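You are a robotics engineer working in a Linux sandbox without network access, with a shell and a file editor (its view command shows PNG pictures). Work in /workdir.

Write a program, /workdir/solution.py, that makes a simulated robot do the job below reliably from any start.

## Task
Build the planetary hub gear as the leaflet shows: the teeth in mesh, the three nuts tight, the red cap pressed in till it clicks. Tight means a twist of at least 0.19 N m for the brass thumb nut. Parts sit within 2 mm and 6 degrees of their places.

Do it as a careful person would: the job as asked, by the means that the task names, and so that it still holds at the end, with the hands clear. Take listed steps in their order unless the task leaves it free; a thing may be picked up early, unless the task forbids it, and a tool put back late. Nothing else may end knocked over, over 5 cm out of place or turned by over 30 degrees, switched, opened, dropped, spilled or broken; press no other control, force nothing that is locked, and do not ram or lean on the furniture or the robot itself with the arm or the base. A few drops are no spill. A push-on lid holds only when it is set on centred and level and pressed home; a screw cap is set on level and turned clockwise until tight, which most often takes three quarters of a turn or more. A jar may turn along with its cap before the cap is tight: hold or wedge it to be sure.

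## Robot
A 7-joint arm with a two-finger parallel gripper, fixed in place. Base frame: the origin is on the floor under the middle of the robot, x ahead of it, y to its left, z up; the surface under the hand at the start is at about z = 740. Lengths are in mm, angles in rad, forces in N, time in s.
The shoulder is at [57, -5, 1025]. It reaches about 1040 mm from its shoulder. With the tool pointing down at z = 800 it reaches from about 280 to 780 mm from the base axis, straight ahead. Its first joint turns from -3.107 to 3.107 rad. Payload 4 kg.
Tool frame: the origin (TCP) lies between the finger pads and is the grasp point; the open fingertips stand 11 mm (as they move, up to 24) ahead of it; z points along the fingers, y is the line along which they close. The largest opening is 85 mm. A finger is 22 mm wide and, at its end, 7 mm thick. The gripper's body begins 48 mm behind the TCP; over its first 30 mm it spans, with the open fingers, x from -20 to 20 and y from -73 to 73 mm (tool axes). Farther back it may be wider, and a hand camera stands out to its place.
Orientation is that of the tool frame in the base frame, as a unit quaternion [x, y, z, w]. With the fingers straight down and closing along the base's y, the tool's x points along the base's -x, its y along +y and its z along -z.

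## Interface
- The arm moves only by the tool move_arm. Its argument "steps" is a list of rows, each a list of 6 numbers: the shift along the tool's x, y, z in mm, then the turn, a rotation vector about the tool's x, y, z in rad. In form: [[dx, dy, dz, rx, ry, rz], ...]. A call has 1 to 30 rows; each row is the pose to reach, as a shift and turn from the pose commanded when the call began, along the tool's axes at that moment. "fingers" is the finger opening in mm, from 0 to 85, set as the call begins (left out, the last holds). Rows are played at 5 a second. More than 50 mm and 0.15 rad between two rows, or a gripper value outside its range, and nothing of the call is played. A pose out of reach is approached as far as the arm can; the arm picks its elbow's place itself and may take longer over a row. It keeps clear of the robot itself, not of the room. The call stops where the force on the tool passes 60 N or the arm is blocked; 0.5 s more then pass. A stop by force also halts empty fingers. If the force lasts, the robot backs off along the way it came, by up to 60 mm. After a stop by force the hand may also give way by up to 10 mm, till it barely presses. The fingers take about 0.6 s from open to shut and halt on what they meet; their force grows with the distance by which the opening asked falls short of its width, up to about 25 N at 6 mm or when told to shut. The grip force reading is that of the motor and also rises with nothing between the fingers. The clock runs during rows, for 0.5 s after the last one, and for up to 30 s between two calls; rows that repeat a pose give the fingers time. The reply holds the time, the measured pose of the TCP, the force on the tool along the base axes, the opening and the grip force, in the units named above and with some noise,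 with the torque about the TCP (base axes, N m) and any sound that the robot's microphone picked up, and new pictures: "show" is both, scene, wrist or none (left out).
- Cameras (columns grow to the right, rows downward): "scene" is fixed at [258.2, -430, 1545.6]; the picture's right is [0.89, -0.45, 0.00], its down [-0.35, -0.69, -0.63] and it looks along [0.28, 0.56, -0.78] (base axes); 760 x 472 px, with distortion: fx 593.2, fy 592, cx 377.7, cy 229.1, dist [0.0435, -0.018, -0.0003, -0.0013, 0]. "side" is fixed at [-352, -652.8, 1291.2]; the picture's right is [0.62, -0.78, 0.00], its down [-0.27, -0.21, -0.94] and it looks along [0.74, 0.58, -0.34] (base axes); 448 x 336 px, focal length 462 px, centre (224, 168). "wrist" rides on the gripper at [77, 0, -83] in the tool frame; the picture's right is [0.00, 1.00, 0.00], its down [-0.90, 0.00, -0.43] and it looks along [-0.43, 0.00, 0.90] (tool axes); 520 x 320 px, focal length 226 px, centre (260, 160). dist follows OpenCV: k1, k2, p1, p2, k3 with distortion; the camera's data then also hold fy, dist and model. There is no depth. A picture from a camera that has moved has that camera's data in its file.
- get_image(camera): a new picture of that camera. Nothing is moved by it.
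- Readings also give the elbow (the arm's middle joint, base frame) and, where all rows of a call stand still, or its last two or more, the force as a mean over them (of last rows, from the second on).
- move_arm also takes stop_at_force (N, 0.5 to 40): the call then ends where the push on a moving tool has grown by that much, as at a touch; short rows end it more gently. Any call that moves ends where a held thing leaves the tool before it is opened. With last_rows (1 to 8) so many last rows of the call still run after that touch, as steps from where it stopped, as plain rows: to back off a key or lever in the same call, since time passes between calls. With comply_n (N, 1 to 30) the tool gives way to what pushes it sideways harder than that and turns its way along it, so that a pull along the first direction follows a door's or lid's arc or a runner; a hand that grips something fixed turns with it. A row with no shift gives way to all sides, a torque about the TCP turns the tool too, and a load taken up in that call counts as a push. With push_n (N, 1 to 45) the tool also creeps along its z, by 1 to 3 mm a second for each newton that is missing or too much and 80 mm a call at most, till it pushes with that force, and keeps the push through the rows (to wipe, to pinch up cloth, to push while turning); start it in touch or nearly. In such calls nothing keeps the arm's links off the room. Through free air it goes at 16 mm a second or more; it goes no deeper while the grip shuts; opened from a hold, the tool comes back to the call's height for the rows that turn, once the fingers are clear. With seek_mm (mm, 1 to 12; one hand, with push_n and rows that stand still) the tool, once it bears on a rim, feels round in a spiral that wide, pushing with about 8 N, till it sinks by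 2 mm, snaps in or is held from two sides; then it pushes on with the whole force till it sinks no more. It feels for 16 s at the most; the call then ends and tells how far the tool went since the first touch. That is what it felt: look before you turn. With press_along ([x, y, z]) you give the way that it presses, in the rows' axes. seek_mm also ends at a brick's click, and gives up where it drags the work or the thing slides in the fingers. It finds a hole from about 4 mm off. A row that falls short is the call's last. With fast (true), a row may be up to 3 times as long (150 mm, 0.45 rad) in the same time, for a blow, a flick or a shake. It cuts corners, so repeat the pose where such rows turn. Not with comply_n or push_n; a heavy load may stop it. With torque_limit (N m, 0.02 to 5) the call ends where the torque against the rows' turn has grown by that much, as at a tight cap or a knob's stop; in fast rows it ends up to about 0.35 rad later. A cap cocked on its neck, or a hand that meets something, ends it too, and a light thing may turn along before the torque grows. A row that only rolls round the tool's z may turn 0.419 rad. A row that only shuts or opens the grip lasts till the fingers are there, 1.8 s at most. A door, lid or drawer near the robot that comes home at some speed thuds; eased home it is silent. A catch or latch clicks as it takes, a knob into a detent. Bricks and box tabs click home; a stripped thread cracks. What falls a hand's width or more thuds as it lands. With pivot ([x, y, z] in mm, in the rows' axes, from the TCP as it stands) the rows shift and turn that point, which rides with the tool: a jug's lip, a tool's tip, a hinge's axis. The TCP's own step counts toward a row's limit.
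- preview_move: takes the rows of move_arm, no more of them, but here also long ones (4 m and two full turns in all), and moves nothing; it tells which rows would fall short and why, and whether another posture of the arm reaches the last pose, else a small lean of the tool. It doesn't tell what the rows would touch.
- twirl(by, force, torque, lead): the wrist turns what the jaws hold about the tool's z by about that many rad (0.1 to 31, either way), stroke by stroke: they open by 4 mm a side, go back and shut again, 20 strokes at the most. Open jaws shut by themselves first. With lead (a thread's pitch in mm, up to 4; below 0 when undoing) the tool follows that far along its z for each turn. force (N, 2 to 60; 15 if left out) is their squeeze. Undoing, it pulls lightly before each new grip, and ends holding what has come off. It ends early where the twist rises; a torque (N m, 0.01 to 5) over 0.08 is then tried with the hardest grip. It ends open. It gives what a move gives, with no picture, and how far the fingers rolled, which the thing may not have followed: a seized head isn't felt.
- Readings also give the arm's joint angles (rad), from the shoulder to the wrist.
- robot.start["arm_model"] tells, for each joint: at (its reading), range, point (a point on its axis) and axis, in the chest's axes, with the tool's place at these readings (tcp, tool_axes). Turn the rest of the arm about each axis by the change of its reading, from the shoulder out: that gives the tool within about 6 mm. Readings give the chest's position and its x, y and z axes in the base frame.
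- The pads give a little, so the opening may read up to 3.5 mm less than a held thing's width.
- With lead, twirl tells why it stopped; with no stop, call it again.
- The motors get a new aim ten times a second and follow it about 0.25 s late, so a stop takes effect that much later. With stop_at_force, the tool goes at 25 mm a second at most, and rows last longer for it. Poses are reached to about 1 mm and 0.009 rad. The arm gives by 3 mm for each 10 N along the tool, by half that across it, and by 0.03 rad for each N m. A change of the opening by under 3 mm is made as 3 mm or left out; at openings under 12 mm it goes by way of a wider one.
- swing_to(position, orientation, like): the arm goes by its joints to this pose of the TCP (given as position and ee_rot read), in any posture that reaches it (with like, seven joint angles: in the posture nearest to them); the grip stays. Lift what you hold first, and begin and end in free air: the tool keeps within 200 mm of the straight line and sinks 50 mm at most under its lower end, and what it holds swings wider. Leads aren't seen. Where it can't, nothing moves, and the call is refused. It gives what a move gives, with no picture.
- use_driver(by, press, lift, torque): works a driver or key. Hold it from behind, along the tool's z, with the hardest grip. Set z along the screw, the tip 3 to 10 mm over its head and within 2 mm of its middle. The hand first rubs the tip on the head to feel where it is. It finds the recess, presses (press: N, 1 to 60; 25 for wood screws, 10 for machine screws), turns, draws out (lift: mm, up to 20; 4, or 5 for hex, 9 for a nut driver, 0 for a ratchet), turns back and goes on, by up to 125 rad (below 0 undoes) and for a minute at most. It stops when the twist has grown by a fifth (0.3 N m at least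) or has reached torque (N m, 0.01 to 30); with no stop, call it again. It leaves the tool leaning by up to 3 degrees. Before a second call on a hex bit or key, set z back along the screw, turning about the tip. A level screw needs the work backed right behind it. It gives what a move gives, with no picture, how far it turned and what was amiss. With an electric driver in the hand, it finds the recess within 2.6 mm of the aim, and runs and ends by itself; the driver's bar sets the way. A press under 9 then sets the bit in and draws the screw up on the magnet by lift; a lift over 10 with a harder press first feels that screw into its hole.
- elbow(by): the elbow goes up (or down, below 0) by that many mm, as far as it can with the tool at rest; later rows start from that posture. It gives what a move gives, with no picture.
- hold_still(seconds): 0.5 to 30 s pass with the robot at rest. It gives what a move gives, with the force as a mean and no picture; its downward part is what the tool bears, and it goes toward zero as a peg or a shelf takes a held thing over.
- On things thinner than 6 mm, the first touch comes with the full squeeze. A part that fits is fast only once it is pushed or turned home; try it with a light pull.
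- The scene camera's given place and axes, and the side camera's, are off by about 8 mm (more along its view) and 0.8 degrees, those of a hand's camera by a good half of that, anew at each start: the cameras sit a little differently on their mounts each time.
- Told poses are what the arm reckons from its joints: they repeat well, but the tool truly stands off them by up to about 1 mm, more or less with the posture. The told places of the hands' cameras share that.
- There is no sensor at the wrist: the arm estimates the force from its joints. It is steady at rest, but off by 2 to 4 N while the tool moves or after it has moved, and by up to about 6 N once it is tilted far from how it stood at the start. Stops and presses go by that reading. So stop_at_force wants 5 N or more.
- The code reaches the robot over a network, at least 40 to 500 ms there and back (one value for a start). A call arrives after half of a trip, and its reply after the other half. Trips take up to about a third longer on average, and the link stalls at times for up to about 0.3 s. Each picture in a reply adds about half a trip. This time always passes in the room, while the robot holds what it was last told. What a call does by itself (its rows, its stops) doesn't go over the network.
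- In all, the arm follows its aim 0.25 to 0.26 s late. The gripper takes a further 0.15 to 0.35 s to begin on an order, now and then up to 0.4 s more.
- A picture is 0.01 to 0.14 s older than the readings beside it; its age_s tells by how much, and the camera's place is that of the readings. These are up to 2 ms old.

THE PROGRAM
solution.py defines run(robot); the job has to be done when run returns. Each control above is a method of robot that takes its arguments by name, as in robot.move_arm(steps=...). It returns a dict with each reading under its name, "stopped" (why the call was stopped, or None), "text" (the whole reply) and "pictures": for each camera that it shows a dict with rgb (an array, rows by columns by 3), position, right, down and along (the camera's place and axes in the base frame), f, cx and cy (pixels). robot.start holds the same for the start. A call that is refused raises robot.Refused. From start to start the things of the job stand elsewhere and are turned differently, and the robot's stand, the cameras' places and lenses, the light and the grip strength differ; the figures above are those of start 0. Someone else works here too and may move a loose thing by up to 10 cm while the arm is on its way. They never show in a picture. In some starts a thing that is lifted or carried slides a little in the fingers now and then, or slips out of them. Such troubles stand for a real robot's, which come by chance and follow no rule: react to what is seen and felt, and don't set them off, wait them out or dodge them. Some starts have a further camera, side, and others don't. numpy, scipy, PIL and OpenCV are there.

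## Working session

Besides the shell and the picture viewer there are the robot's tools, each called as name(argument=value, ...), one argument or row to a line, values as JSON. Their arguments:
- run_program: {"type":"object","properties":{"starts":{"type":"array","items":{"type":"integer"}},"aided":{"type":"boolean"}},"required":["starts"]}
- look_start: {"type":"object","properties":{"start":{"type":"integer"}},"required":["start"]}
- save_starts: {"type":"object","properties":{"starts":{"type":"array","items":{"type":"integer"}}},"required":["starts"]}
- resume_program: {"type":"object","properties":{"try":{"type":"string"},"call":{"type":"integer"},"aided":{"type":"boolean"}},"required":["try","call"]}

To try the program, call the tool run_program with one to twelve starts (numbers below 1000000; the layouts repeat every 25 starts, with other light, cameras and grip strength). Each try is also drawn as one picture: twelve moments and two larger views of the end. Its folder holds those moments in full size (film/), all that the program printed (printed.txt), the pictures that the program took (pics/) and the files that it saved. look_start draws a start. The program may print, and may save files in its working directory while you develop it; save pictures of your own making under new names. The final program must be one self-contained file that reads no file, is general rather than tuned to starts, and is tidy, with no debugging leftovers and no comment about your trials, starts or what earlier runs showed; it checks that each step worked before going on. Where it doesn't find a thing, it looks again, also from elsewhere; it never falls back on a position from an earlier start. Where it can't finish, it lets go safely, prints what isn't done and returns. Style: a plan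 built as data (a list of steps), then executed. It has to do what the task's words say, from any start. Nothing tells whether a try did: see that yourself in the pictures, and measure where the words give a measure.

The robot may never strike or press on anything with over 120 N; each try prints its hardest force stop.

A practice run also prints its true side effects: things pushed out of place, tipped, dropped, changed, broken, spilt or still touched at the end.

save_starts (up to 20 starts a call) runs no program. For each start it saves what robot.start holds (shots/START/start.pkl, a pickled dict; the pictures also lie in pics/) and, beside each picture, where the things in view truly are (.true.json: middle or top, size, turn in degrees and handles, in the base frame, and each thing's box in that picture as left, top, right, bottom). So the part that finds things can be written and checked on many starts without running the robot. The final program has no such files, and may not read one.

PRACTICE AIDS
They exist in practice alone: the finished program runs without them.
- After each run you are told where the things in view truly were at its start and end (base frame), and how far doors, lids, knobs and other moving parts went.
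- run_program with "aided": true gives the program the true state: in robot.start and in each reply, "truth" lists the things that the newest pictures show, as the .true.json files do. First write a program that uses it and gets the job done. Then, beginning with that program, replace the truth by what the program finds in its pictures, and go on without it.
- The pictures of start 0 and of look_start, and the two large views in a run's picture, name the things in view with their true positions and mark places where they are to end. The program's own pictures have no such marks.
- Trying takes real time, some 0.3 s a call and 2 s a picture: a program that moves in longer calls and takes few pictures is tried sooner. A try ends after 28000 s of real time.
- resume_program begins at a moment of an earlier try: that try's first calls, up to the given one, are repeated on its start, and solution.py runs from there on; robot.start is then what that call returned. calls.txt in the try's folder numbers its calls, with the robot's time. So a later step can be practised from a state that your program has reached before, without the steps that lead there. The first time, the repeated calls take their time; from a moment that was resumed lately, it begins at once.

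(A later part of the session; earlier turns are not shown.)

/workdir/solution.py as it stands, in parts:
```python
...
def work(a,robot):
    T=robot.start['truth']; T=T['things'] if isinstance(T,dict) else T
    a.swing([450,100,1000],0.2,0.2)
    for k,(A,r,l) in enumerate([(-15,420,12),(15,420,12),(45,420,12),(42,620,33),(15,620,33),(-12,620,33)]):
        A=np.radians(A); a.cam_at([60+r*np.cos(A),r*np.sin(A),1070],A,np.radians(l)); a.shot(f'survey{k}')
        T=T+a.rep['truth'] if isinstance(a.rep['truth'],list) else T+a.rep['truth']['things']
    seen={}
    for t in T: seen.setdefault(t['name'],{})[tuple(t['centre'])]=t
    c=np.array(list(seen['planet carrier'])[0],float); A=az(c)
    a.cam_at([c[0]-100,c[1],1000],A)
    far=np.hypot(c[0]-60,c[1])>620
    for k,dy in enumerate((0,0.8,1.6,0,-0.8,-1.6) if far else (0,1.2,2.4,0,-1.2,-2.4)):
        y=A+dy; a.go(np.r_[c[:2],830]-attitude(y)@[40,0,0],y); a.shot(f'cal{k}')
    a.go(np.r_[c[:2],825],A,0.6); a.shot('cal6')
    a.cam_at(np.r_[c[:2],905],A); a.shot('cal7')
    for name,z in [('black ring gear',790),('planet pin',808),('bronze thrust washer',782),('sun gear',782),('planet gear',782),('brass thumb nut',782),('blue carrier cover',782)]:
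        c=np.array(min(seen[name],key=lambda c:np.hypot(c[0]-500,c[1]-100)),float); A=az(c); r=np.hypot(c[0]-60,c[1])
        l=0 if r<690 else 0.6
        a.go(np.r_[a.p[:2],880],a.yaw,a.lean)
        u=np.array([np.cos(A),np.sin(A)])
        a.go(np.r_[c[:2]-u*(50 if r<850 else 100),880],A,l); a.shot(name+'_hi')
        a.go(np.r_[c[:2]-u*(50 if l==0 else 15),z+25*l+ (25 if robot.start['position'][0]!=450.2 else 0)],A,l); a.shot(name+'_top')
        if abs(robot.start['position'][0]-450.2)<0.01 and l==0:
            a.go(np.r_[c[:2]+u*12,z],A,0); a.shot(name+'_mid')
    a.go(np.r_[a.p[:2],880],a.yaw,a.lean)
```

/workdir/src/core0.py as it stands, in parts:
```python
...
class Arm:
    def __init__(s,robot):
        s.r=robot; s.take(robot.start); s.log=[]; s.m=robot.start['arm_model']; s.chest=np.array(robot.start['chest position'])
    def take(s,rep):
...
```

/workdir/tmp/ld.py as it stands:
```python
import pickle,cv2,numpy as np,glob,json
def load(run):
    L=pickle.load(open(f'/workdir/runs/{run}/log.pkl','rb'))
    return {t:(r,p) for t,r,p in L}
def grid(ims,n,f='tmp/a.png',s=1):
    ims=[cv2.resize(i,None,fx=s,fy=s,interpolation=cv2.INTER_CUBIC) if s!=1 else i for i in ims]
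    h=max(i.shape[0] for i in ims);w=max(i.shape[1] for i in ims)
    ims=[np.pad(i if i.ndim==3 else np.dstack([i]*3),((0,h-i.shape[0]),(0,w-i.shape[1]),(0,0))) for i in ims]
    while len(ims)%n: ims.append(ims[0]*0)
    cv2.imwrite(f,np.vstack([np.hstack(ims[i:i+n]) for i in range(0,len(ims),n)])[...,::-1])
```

View /workdir/tmp/a.png

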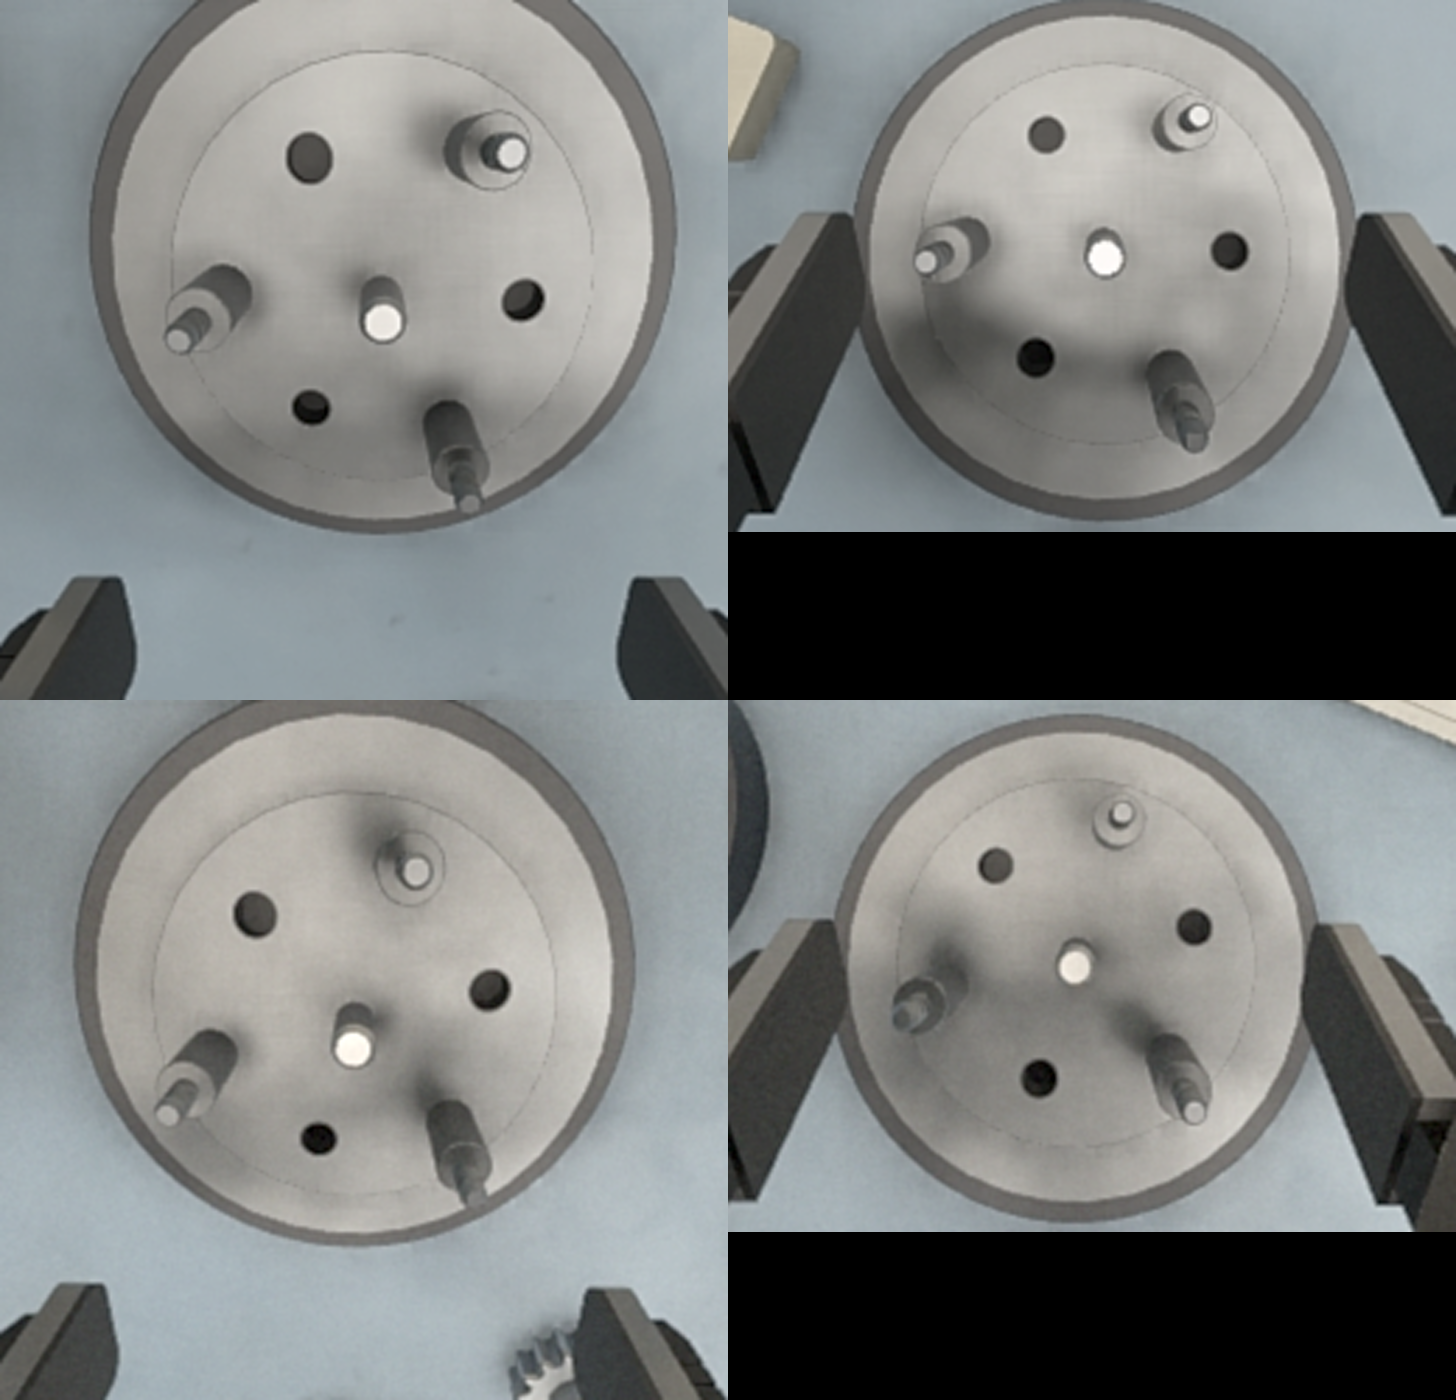

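```bash
cd /workdir; cat > tmp/cal1.py <<'E'
import sys;sys.path.insert(0,'/workdir/tmp')
from ld import *
from scipy.spatial.transform import Rotation as Rot
from scipy.optimize import least_squares
from scipy.ndimage import map_coordinates, gaussian_filter1d
class View:
    def __init__(s,pic,m=np.zeros(6)):
        s.pic=pic; s.rgb=pic['rgb'].astype(np.float32); s.grey=s.rgb.mean(2); s.f,s.c=pic['f'],np.array([pic['cx'],pic['cy']])
        U,_,V=np.linalg.svd(np.array([pic['right'],pic['down'],pic['along']]).T); s.R0=U@V; s.p0=np.array(pic['position']); s.mount(m)
    def mount(s,m): s.R=s.R0@Rot.from_rotvec(m[3:]).as_matrix(); s.p=s.p0+s.R0@m[:3]
    def proj(s,P):
        c=(P-s.p)@s.R; return c[...,:2]/c[...,2:]*s.f+s.c-0.5
    def back(s,uv,z):
        d=np.concatenate([(np.asarray(uv,float)+0.5-s.c)/s.f,np.ones(np.shape(uv)[:-1]+(1,))],-1)@s.R.T
        return s.p+d*((z-s.p[2])/d[...,2:])
    def flat(s,c,z,half,res=0.25):
        g=np.arange(-half,half+1e-6,res); X,Y=np.meshgrid(c[0]+g,c[1]-g)
        uv=s.proj(np.dstack([X,Y,X*0+z])).astype(np.float32)
        return cv2.remap(s.pic['rgb'],uv[...,0],uv[...,1],cv2.INTER_CUBIC)
def circ(c,r,z,n):
    a=np.arange(n)*2*np.pi/n; return np.c_[c[0]+r*np.cos(a),c[1]+r*np.sin(a),np.full(n,z)]
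def edges(v,c,r,z,n,w,sign,thr=4):
    a=v.proj(circ(c,r,z,n)); t=np.roll(a,-1,0)-np.roll(a,1,0); nn=np.c_[t[:,1],-t[:,0]]; nn/=np.linalg.norm(nn,axis=1)[:,None]
    nn*=np.sign(((a-a.mean(0))*nn).sum())
    s=np.arange(-w-1,w+1.01,0.25); P=a[:,None]+s[None,:,None]*nn[:,None]
    I=map_coordinates(v.grey,[P[...,1],P[...,0]],order=1); G=gaussian_filter1d(I,2,axis=1,order=1)*4*sign
    k=G[:,4:-4].argmax(1)+4; i=np.arange(n); g0,g1,g2=G[i,k-1],G[i,k],G[i,k+1]
    off=s[k]+0.25*0.5*(g0-g2)/np.minimum(g0-2*g1+g2,-1e-6)
    ok=(g1>thr)&(g1>=g0)&(g1>=g2)&(a[:,0]>w+2)&(a[:,0]<518-w)&(a[:,1]>w+2)&(a[:,1]<318-w)&(I.min(1)>0)
    return (a+off[:,None]*nn)[ok]
def holes(v,c):
    F=v.flat(c,754,48,0.5).mean(2).astype(np.float32); B=cv2.morphologyEx(F,cv2.MORPH_CLOSE,cv2.getStructuringElement(cv2.MORPH_ELLIPSE,(27,27)))
    Dk=cv2.GaussianBlur(1-F/(B+1),(0,0),4); best=(0,)
    for th in np.radians(np.arange(0,120,2)):
        S=np.min([np.roll(Dk,(int(round(61*np.sin(th+k*2.0944))),-int(round(61*np.cos(th+k*2.0944)))),(0,1)) for k in range(3)],0)[70:123,70:123]
        if S.max()>best[0]: i,j=np.unravel_index(S.argmax(),S.shape); best=(S.max(),c[0]+(j+70-96)/2,c[1]-(i+70-96)/2,th)
    return best
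if __name__=='__main__':
  for st in (0,1,3,7,13,18):
    D=load(f'004_start{st}'); V=[View(D[f'cal{k}'][1]) for k in range(8)]
    t=[t for t in D['cal0'][0]['truth'] if t['name']=='planet carrier'][0]; c=np.array(t['centre'][:2])
    H=[holes(v,c) for v in V]; E=[]
    for v,h in zip(V,H):
        th=H[0][3]+((h[3]-H[0][3]+1.047)%2.0944-1.047); e=[]
        for k in range(3):
            hc=np.array(h[1:3])+30.5*np.array([np.cos(th+k*2.0944),np.sin(th+k*2.0944)]); e.append(edges(v,hc,5.2,754,32,3,1,8))
        e.append(edges(v,h[1:3],63.5,753,120,4,-1)); e.append(edges(v,h[1:3],70,749,120,3,1,2)); E.append(e)
    def res(x,part=None):
        out=[]
        for v,e in zip(V,E):
            v.mount(x[:6]); cx,cy,th,Rh,rh,zh,rd,zd,rb,zb=x[6:]
            for k in range(3): out.append(np.linalg.norm(v.back(e[k],zh)[:,:2]-[cx+Rh*np.cos(th+k*2.0944),cy+Rh*np.sin(th+k*2.0944)],axis=1)-rh)
            out.append(np.linalg.norm(v.back(e[3],zd)[:,:2]-[cx,cy],axis=1)-rd)
            out.append((np.linalg.norm(v.back(e[4],zb)[:,:2]-[cx,cy],axis=1)-rb)*0.5)
        return np.concatenate(out)
    x=np.r_[np.zeros(6),c,H[0][3],30.5,5.2,754,63.5,753,70,749]
    x=least_squares(res,x,x_scale=[1,1,1,.01,.01,.01]+[1,1,.03]+[1]*7).x
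    r=least_squares(res,x,loss='soft_l1',f_scale=0.2,x_scale=[1,1,1,.01,.01,.01]+[1,1,.03]+[1]*7); x=r.x
    print(st,t['centre'],t['yaw']%120,'m',x[:3].round(2),np.degrees(x[3:6]).round(2),x[6:8].round(2),np.degrees(x[8]).round(2),x[9:].round(2),np.median(abs(res(x))).round(3))
    np.save(f'tmp/mount{st}.npy',x)
E
python3 tmp/cal1.py
```

```text
0 [511.0, 132.0, 768.0] 74.0 m [11.85  8.63 15.32] [ 3.17 -4.22 -0.56] [510.88 131.81] 44.91 [  6.11  19.69 872.42  68.1  740.87  71.13 734.77] 0.435
1 [658.0, 232.0, 768.0] 34.0 m [-2.73  1.91  7.44] [ 0.17 -0.12 -0.05] [658.16 231.56] 4.01 [ 33.63   5.13 754.94  63.99 752.83  65.8  752.76] 0.124
3 [663.0, 237.0, 768.0] 99.0 m [ 3.62 -3.28  5.68] [-0.01 -1.    0.06] [662.12 235.37] 68.64 [ 17.65  15.11 818.1   63.66 753.07  64.68 756.02] 0.199
7 [663.0, 339.0, 768.0] 30.0 m [-2.42  1.08 -4.19] [ 0.01  0.12 -0.5 ] [663.2  337.95] -0.02 [ 33.68   5.09 755.63  63.93 753.15  70.09 751.58] 0.072
13 [730.0, 192.0, 768.0] 110.0 m [ 2.83 -2.    5.31] [ 0.16 -0.92  0.08] [730.16 192.21] 77.13 [ 17.67  14.72 820.32  63.5  754.7   66.   754.79] 0.215
18 [690.0, 292.0, 768.0] 98.0 m [ 2.75 -2.42  2.03] [ 0.05  0.18 -0.47] [689.56 291.97] 67.47 [  5.26  25.8  759.56  63.13 755.48  68.73 754.55] 0.107
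```

```bash
cd /workdir; sed -i 's/61\*np/67.5*np/g; s/30\.5/33.75/g; s/,754,32,3/,755.5,32,3/; s/63.5,753,120,4/64,753,120,3/; s/70,749,120,3/70,751,120,3/; s/F=v.flat(c,754,48/F=v.flat(c,755,48/' tmp/cal1.py
python3 - <<'E'
import re
s=open('/workdir/tmp/cal1.py').read()
s=s.replace("""    for v,h in zip(V,H):
        th=H[0][3]+((h[3]-H[0][3]+1.047)%2.0944-1.047); e=[]""","""    print([round(h[0],2) for h in H])
    for v,h in zip(V,H):
        th=H[0][3]+((h[3]-H[0][3]+1.047)%2.0944-1.047); e=[]""")
open('/workdir/tmp/cal1.py','w').write(s)
E
python3 tmp/cal1.py
```

```text
[np.float32(0.7), np.float32(0.66), np.float32(0.7), np.float32(0.7), np.float32(0.67), np.float32(0.66), np.float32(0.7), np.float32(0.69)]
0 [511.0, 132.0, 768.0] 74.0 m [-1.74 -1.01  8.4 ] [-0.55 -0.26  0.14] [510.93 131.76] 44.31 [ 33.62   5.04 756.39  63.77 753.6   65.53 753.95] 0.109
[np.float32(0.75), np.float32(0.74), np.float32(0.7), np.float32(0.75), np.float32(0.74), np.float32(0.7), np.float32(0.69), np.float32(0.73)]
1 [658.0, 232.0, 768.0] 34.0 m [-3.15  1.35  7.35] [-0.1   0.03 -0.04] [658.09 231.55] 4.01 [ 33.65   5.1  756.03  63.43 754.19  68.1  754.85] 0.127
[np.float32(0.74), np.float32(0.72), np.float32(0.69), np.float32(0.74), np.float32(0.72), np.float32(0.71), np.float32(0.72), np.float32(0.68)]
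3 [663.0, 237.0, 768.0] 99.0 m [ 0.36 -3.53  5.49] [-0.02 -0.02  0.23] [662.12 235.44] 68.53 [ 33.81   5.02 754.84  64.04 752.15  69.17 752.06] 0.106
[np.float32(0.76), np.float32(0.73), np.float32(0.73), np.float32(0.75), np.float32(0.7), np.float32(0.7), np.float32(0.67), np.float32(0.72)]
7 [663.0, 339.0, 768.0] 30.0 m [-2.52  0.97 -4.09] [-0.02  0.15 -0.5 ] [663.2  337.94] 119.99 [ 33.72   5.06 755.65  63.86 753.25  69.99 751.72] 0.075
[np.float32(0.76), np.float32(0.76), np.float32(0.78), np.float32(0.75), np.float32(0.74), np.float32(0.73), np.float32(0.71), np.float32(0.71)]
13 [730.0, 192.0, 768.0] 110.0 m [ 0.05 -2.    5.19] [ 0.21 -0.09  0.19] [730.24 192.18] 79.95 [ 33.68   4.95 756.68  63.84 753.86  66.38 755.72] 0.116
[np.float32(0.75), np.float32(0.71), np.float32(0.71), np.float32(0.74), np.float32(0.73), np.float32(0.7), np.float32(0.68), np.float32(0.59)]
18 [690.0, 292.0, 768.0] 98.0 m [ 2.4  -2.9   1.92] [-0.    0.29 -0.46] [689.62 292.  ] 68.38 [ 33.58   4.97 756.71  63.65 754.13  69.74 752.56] 0.079
```

```bash
cd /workdir; cat > tmp/cal2.py <<'E'
from cal1 import *
def calib(st):
    D=load(f'004_start{st}'); V=[View(D[f'cal{k}'][1]) for k in range(8)]
    x0=np.load(f'/workdir/tmp/mount{st}.npy'); x=x0[:9].copy()
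    for it in range(2):
        E=[]
        for v in V:
            v.mount(x[:6]); c=x[6:8]; th=x[8]
            E.append([edges(v,c+33.75*np.array([np.cos(th+k*2.0944),np.sin(th+k*2.0944)]),5.1,756,32,2,1,8) for k in range(3)]+[edges(v,c,63.8,753.5,120,2,-1)])
        def res(x):
            out=[]
            for v,e in zip(V,E):
                v.mount(x[:6]); cx,cy,th,rh,rd,zd=x[6:]
                for k in range(3): out.append(np.linalg.norm(v.back(e[k],756)[:,:2]-[cx+33.75*np.cos(th+k*2.0944),cy+33.75*np.sin(th+k*2.0944)],axis=1)-rh)
                out.append(0.5*(np.linalg.norm(v.back(e[3],zd)[:,:2]-[cx,cy],axis=1)-rd))
            return np.concatenate(out)
        x=least_squares(res,np.r_[x[:9],5.1,63.8,753.5],loss='soft_l1',f_scale=0.15,x_scale=[1,1,1,.01,.01,.01]+[1,1,.03]+[1]*3).x
    for v in V: v.mount(x[:6])
    np.save(f'/workdir/tmp/mountb{st}.npy',x)
    return D,V,x,np.median(abs(res(x)))
def fitc(V,c,r,z,sign,w=2,n=48,thr=4,fz=False):
    x=np.r_[c,r,z]
    for it in range(3):
        E=[edges(v,x[:2],x[2],x[3],n,w,sign,thr) for v in V]
        f=lambda y:np.concatenate([np.linalg.norm(v.back(e,y[3])[:,:2]-y[:2],axis=1)-y[2] for v,e in zip(V,E)]+[[(y[3]-z)*(100 if fz else 0.001)]])
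        x=least_squares(f,x,loss='soft_l1',f_scale=0.1).x
    return x,np.median(abs(f(x))),len(f(x))
if __name__=='__main__':
  for st in (0,1,3,7,13,18):
    D,V,x,e=calib(st); print(st,x[:3].round(2),np.degrees(x[3:6]).round(2),x[6:8].round(2),np.degrees(x[8]).round(2),x[9:].round(2),e.round(3))
    c=x[6:8]; y,e,n=fitc(V,c,4,782,-1,3); print('   post',(y-np.r_[c,0,0]).round(2),e.round(2),n)
    for k in range(3):
        th=x[8]+1.0472+k*2.0944
        y,e,n=fitc(V,c+38*np.array([np.cos(th),np.sin(th)]),2.6,796,-1,3,thr=8); print('   stud',np.hypot(*(y[:2]-c)).round(2),np.degrees(np.arctan2(*(y[:2]-c)[::-1])-x[8]).round(1)%120,y[2:].round(2),e.round(2),n)
E
cd tmp; python3 cal2.py
```

```text
0 [-1.61 -1.08  8.41] [-0.55 -0.31  0.15] [510.95 131.75] 44.29 [  5.06  63.89 753.45] 0.069
   post [-1.0000e-02  4.0000e-02  3.6400e+00  7.8029e+02] 0.12 372
   stud 36.97 60.1 [  2.03 796.89] 0.08 290
   stud 36.94 59.900000000000006 [  2.   797.23] 0.12 365
   stud 36.84 60.1 [  2.04 797.6 ] 0.08 258
1 [-2.76  2.74  7.49] [ 0.4  -0.11 -0.07] [658.14 231.54] 4.0 [  5.11  63.99 753.04] 0.074
   post [-7.0000e-02  1.0000e-02  3.6200e+00  7.8026e+02] 0.09 372
   stud 36.78 60.1 [  2.05 797.95] 0.1 305
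   stud 36.95 60.0 [  1.98 797.32] 0.1 333
   stud 36.79 59.9 [  2.03 797.61] 0.1 383
3 [ 0.66 -2.93  5.2 ] [ 0.07 -0.12  0.16] [662.1  235.39] 68.55 [  5.01  64.   752.89] 0.089
   post [-6.0000e-02  2.0000e-02  3.6100e+00  7.8022e+02] 0.12 385
   stud 36.9 59.9 [  2.01 797.19] 0.12 281
   stud 36.68 60.0 [  1.97 797.56] 0.11 380
   stud 36.73 60.0 [  2.01 797.81] 0.11 210
7 [-2.59  1.54 -4.32] [ 0.13  0.17 -0.52] [663.21 337.93] 120.02 [  5.06  63.97 753.23] 0.066
   post [-1.3000e-01  2.0000e-02  3.7000e+00  7.7971e+02] 0.12 334
   stud 36.8 59.9 [  1.96 797.6 ] 0.1 295
   stud 36.87 60.0 [  2.03 797.43] 0.1 375
   stud 36.9 59.9 [  2.04 797.23] 0.08 260
13 [-0.04 -2.87  5.48] [-0.03 -0.05  0.2 ] [730.25 192.16] 79.95 [  4.95  63.95 753.51] 0.063
   post [ 1.0000e-02 -2.0000e-02  3.6400e+00  7.8003e+02] 0.08 383
   stud 36.89 59.9 [  2.02 797.51] 0.09 276
   stud 36.96 60.099999999999994 [  1.99 797.14] 0.14 359
   stud 37.03 60.0 [  2.03 797.22] 0.05 201
18 [ 2.41 -3.13  1.88] [-0.03  0.3  -0.47] [689.64 292.01] 68.38 [  4.99  63.89 753.55] 0.068
   post [6.0000e-02 1.2000e-01 3.6600e+00 7.8007e+02] 0.13 369
   stud 37.05 59.8 [  2.05 796.95] 0.09 276
   stud 36.74 60.0 [  1.99 797.51] 0.1 340
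   stud 37.01 60.2 [  2.02 797.24] 0.11 226
```

```bash
cd /workdir/tmp; sed -i 's/756/755/g; s/753\.5/752.3/g' cal2.py; cat > meas.py <<'E'
from cal2 import *
import sys
def truth(r,name,p):
    return min([t for t in r['truth'] if t['name']==name],key=lambda t:np.hypot(*(np.array(t['centre'][:2])-p[:2])))
out=[]
for st in (0,13,3):
    D,V,x,e=calib(st); m=x[:6]
    def vs(name): return [View(D[k][1],m) for k in D if k.startswith(name)]
    def cen(name):
        r=D[name+'_top'][0]; p=np.array(r['position']); A=np.arctan2(p[1],p[0]-60); t=truth(r,name,p+40*np.array([np.cos(A),np.sin(A),0])); return np.array(t['centre'][:2]),t['yaw']
    def rep(name,lab,r,z,sign,w=2,fz=False,thr=4,off=(0,0)):
        c,yaw=cen(name); y,e,n=fitc(vs(name),c+off,r,z,sign,w,fz=fz,thr=thr); print(st,name,lab,(y-np.r_[c,0,0]).round(2),e.round(2),n); return y
    if st==0:
        rep('black ring gear','outer',62,759,1,3,True)
        rep('planet pin','top',3.5,788,-1,3,True)
    rep('bronze thrust washer','od',13,757,-1,2,True); rep('bronze thrust washer','id',5.6,757,1,2,True)
    rep('planet gear','bore',5.3,764,1,2,True,8); rep('brass thumb nut','bore',3.3,762,1,3,True,8)
    rep('blue carrier cover','od',47,745,1,3,True)
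    if st: rep('sun gear','bore',5.3,764,1,2,True,8)
    for name,z,h in [('planet gear',756,24),('sun gear',756,24),('brass thumb nut',762,24),('blue carrier cover',745,50)] if st!=3 else []:
        c,yaw=cen(name); print(name,yaw); out.append(View(D[name+'_top'][1],m).flat(c,z,h,h/190))
    if st==0:
        c,yaw=cen('black ring gear'); out[1]=View(D['black ring gear_top'][1],m).flat(c,759,66,66/190); out[1]=(255*(out[1]/255.)**0.5).astype(np.uint8)
grid(out,4,'/workdir/tmp/a.png')
E
python3 meas.py
```

```text
0 black ring gear outer [-1.90e-01 -0.00e+00  6.22e+01  7.59e+02] 0.14 107
0 planet pin top [-2.10e-01 -4.20e-01  3.50e+00  7.88e+02] 0.1 145
0 bronze thrust washer od [3.700e-01 3.000e-02 1.266e+01 7.570e+02] 0.13 117
0 bronze thrust washer id [3.40e-01 5.00e-02 5.66e+00 7.57e+02] 0.11 135
0 planet gear bore [-5.10e-01 -6.20e-01  5.40e+00  7.64e+02] 0.19 145
0 brass thumb nut bore [-3.00e-02  3.00e-02  3.12e+00  7.62e+02] 0.11 145
0 blue carrier cover od [-1.500e-01 -3.300e-01  4.736e+01  7.450e+02] 0.18 81
planet gear 76.0
sun gear -74.0
brass thumb nut -156.0
blue carrier cover 93.0
13 bronze thrust washer od [-2.200e-01  7.000e-02  1.278e+01  7.570e+02] 0.18 97
13 bronze thrust washer id [-2.40e-01 -1.00e-02  5.56e+00  7.57e+02] 0.19 97
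13 planet gear bore [ 3.10e-01 -3.50e-01  5.35e+00  7.64e+02] 0.21 97
13 brass thumb nut bore [-3.60e-01 -4.00e-01  2.94e+00  7.62e+02] 0.12 97
13 blue carrier cover od [6.000e-02 2.700e-01 4.751e+01 7.450e+02] 0.15 79
13 sun gear bore [ 1.50e-01 -2.40e-01  5.33e+00  7.64e+02] 0.1 97
planet gear -148.0
sun gear -11.0
brass thumb nut -144.0
blue carrier cover 76.0
3 bronze thrust washer od [-2.900e-01 -7.600e-01  1.258e+01  7.570e+02] 0.14 95
3 bronze thrust washer id [-2.50e-01 -7.20e-01  5.73e+00  7.57e+02] 0.1 97
3 planet gear bore [-1.09e+00 -5.10e-01  5.38e+00  7.64e+02] 0.1 97
3 brass thumb nut bore [ -1.13  -1.44   3.02 762.  ] 0.11 97
3 blue carrier cover od [-2.700e-01 -1.700e+00  4.709e+01  7.450e+02] 0.12 95
3 sun gear bore [-3.10e-01 -1.14e+00  5.33e+00  7.64e+02] 0.16 97
```

View /workdir/tmp/a.png

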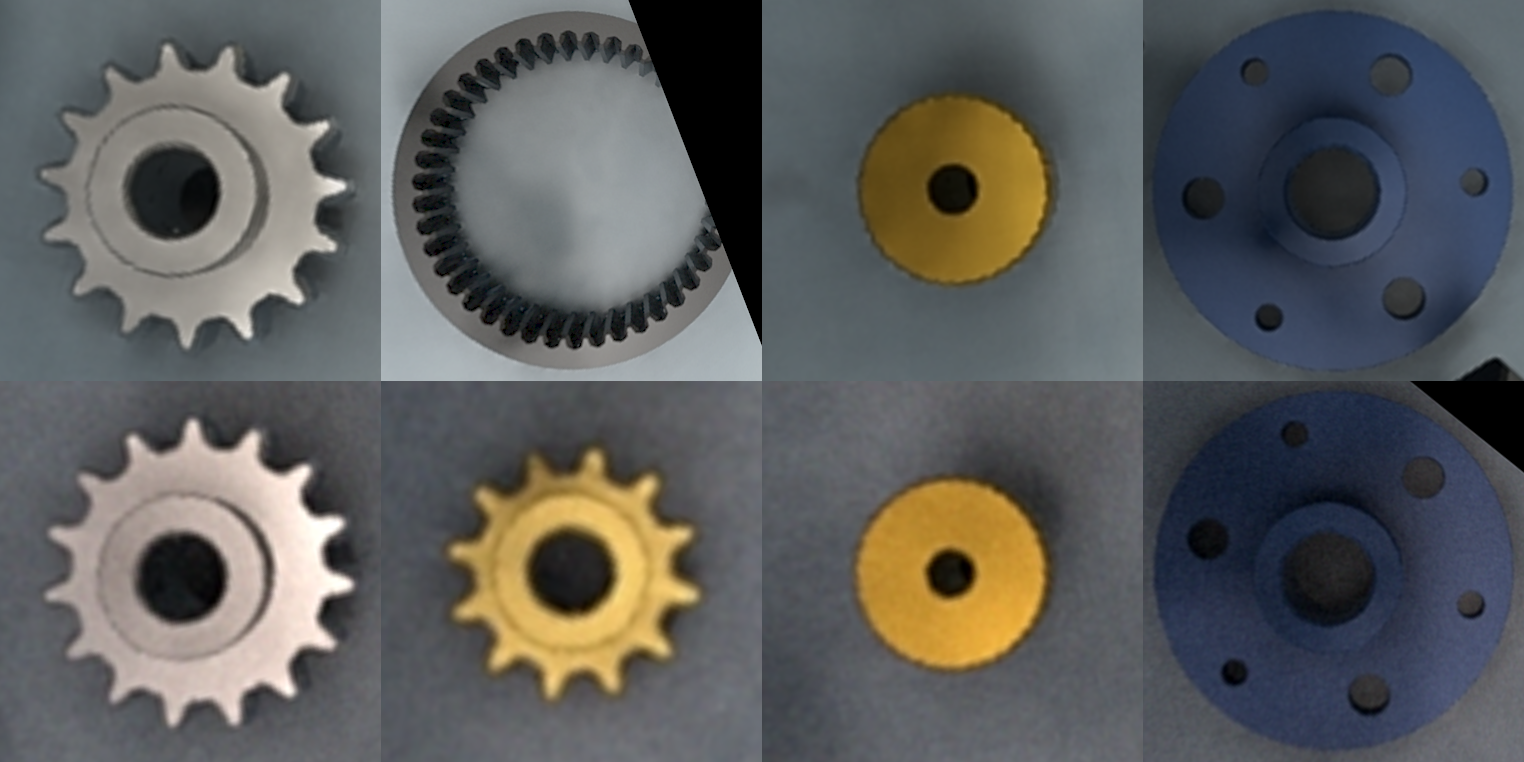

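```bash
cd /workdir/tmp; cat > col.py <<'E'
from cal1 import *
import collections
S=collections.defaultdict(list)
def add(v,T):
    im=v.rgb+4; tab=np.median(im[:200].reshape(-1,3)[(im[:200,:,2]>im[:200,:,0]*0.97).ravel()],0)
    def samp(name,c,r,z):
        uv=v.proj(circ(c,r,z,24))
        if uv.min()<2 or uv[:,0].max()>517 or uv[:,1].max()>200: return
        col=np.median([im[int(round(b)),int(round(a))] for a,b in uv],0)/tab
        S[name].append([np.log(col[0]/col[1]),np.log(col[2]/col[1]),np.log(col[1])])
    S['abs'].append([np.log(tab[0]/tab[1]),np.log(tab[2]/tab[1]),tab[1]])
    for t in T:
        c=t['centre']; n=t['name']
        for nm,r,z in {'planet carrier':[('carrier',56,752),('base',67.5,751),('tab',85,740)],'black ring gear':[('ring',59,759),('tab',25,740)],'planet gear':[('planet',8,764),('pbore',2,764),('tab',35,740)],'bronze thrust washer':[('washer',9.3,757),('wood',20,745)],'sun gear':[('sun',7.3,764),('sbore',2,764)],'blue carrier cover':[('cover',26,745),('tab',60,740)],'brass thumb nut':[('nut',8,762)],'planet pin':[('rack',13,757),('pin',1.5,788)]}[n]: samp(nm,c,r,z)
for st in (0,1,3,7,13,18):
    D=load(f'004_start{st}'); m=np.load(f'mount{st}.npy')[:6]
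    for k,(r,p) in D.items(): add(View(p,m),r['truth'])
for st in range(20):
    s=pickle.load(open(f'../shots/{st}/start.pkl','rb')); T=json.load(open(f'../shots/{st}/pics/000_wrist.true.json'))['things']
    add(View(s['pictures']['wrist']),[t for t in T if t['name'] in('planet carrier','black ring gear','blue carrier cover')])
np.set_printoptions(precision=2,suppress=True)
for k,v in S.items():
    v=np.array(v); print(f'{k:8s}{len(v):4d}',*[np.percentile(v[:,i],[1,10,50,90,99]) for i in range(3)])
E
python3 col.py
```

```text
abs      194 [-0.18 -0.16 -0.08 -0.03 -0.01] [-0.02 -0.01  0.04  0.07  0.1 ] [ 85.   104.   129.   162.7  179.07]
carrier   56 [0.09 0.09 0.11 0.13 0.13] [-0.11 -0.1  -0.08 -0.07 -0.04] [-0.24 -0.2  -0.02  0.07  0.19]
base      18 [0.   0.02 0.08 0.12 0.13] [-0.09 -0.08 -0.06 -0.01 -0.  ] [-0.78 -0.69 -0.45 -0.08 -0.04]
tab       96 [-0.03 -0.02  0.    0.03  0.03] [-0.03 -0.02 -0.    0.02  0.04] [-0.19 -0.12 -0.02  0.12  0.19]
planet    57 [0.02 0.03 0.1  0.13 0.14] [-0.1  -0.1  -0.08 -0.02  0.02] [-0.24 -0.04  0.4   0.69  0.75]
pbore     63 [-0.07 -0.04  0.01  0.1   0.13] [-0.14 -0.06 -0.    0.06  0.12] [-1.95 -1.74 -1.32 -0.89 -0.69]
washer   138 [0.04 0.24 0.46 0.49 0.51] [-0.78 -0.75 -0.7  -0.55 -0.32] [-0.49 -0.2   0.19  0.42  0.5 ]
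wood     131 [0.24 0.25 0.28 0.32 0.37] [-0.44 -0.41 -0.36 -0.32 -0.3 ] [-0.27 -0.2  -0.05  0.08  0.19]
sun       23 [0.02 0.05 0.21 0.23 0.24] [-0.68 -0.64 -0.56 -0.32 -0.28] [-0.11  0.09  0.38  0.54  0.69]
sbore     28 [-0.02  0.08  0.2   0.38  0.41] [-2.07 -1.49 -0.75 -0.1  -0.06] [-2.13 -1.83 -1.4  -0.94 -0.76]
rack      75 [0.13 0.14 0.15 0.17 0.17] [-0.22 -0.21 -0.2  -0.18 -0.16] [-0.29 -0.03  0.2   0.32  0.47]
pin       71 [0.04 0.08 0.11 0.14 0.14] [-0.13 -0.11 -0.1  -0.07 -0.04] [-0.44 -0.18  0.22  0.64  0.92]
nut       54 [0.06 0.13 0.32 0.35 0.37] [-1.17 -1.12 -1.05 -0.81 -0.37] [-0.44 -0.38  0.19  0.52  0.61]
cover     16 [-0.4  -0.36 -0.23 -0.09 -0.06] [0.24 0.26 0.35 0.41 0.41] [-0.78 -0.77 -0.57 -0.38 -0.3 ]
ring      11 [0.08 0.1  0.11 0.13 0.13] [-0.09 -0.09 -0.07 -0.03 -0.03] [-1.28 -1.28 -1.12 -0.84 -0.78]
```

```bash
cd /workdir/tmp; cat > side.py <<'E'
from cal1 import *
L=pickle.load(open('../runs/002_start0/log.pkl','rb')); D={t:r['pictures']['wrist'] for t,r in L}
m=np.load('mountb0.npy')[:6]
def wall(v,c,half=26,res=0.125):
    d=np.array(c)-v.p[:2]; d/=np.linalg.norm(d); e=np.array([d[1],-d[0],0])
    g=np.arange(-half,half,res); A,B=np.meshgrid(g,g)
    P=np.r_[c,752]+A[...,None]*e-B[...,None]*np.array([0,0,1.])
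    uv=v.proj(P).astype(np.float32); im=cv2.remap(v.pic['rgb'],uv[...,0],uv[...,1],cv2.INTER_CUBIC)
    print(np.degrees(np.arctan2(v.p[2]-752,np.linalg.norm(np.array(c)-v.p[:2]))).round(1),np.linalg.norm(np.r_[c,752]-v.p).round())
    im=(255*(im/255.)**0.65).astype(np.uint8)
    for z in (740,750,760): y=int((752-z+half)/res); im[y,::4]=(255,0,255)
    return im
E=load('004_start0')
out=[wall(View(D['wash0'],m),(747,-91)),wall(View(D['cap2'],m),(747,-91)),wall(View(D['wash0'],m),(611,-243)),wall(View(D['cap2'],m),(749,79)),wall(View(D['planet2'],m),(460,-47)),wall(View(D['carrier2'],m),(460,-47))]
print(np.array([View(D[k],m).p for k in ('cap0','cap1','cap2')]))
out+= [View(D[k],m).flat((747,-91),758,26,0.125) for k in ('cap0','cap1')]
grid(out,4,'a.png',0.9)
E
python3 side.py
```

```text
32.9 282.0
53.0 192.0
35.6 263.0
36.5 259.0
39.1 242.0
39.1 242.0
[[692.69412015 -87.46714654 906.14152539]
 [671.04580914 -92.67764363 904.53539716]
 [631.39309512 -92.47898534 905.6243683 ]]
```

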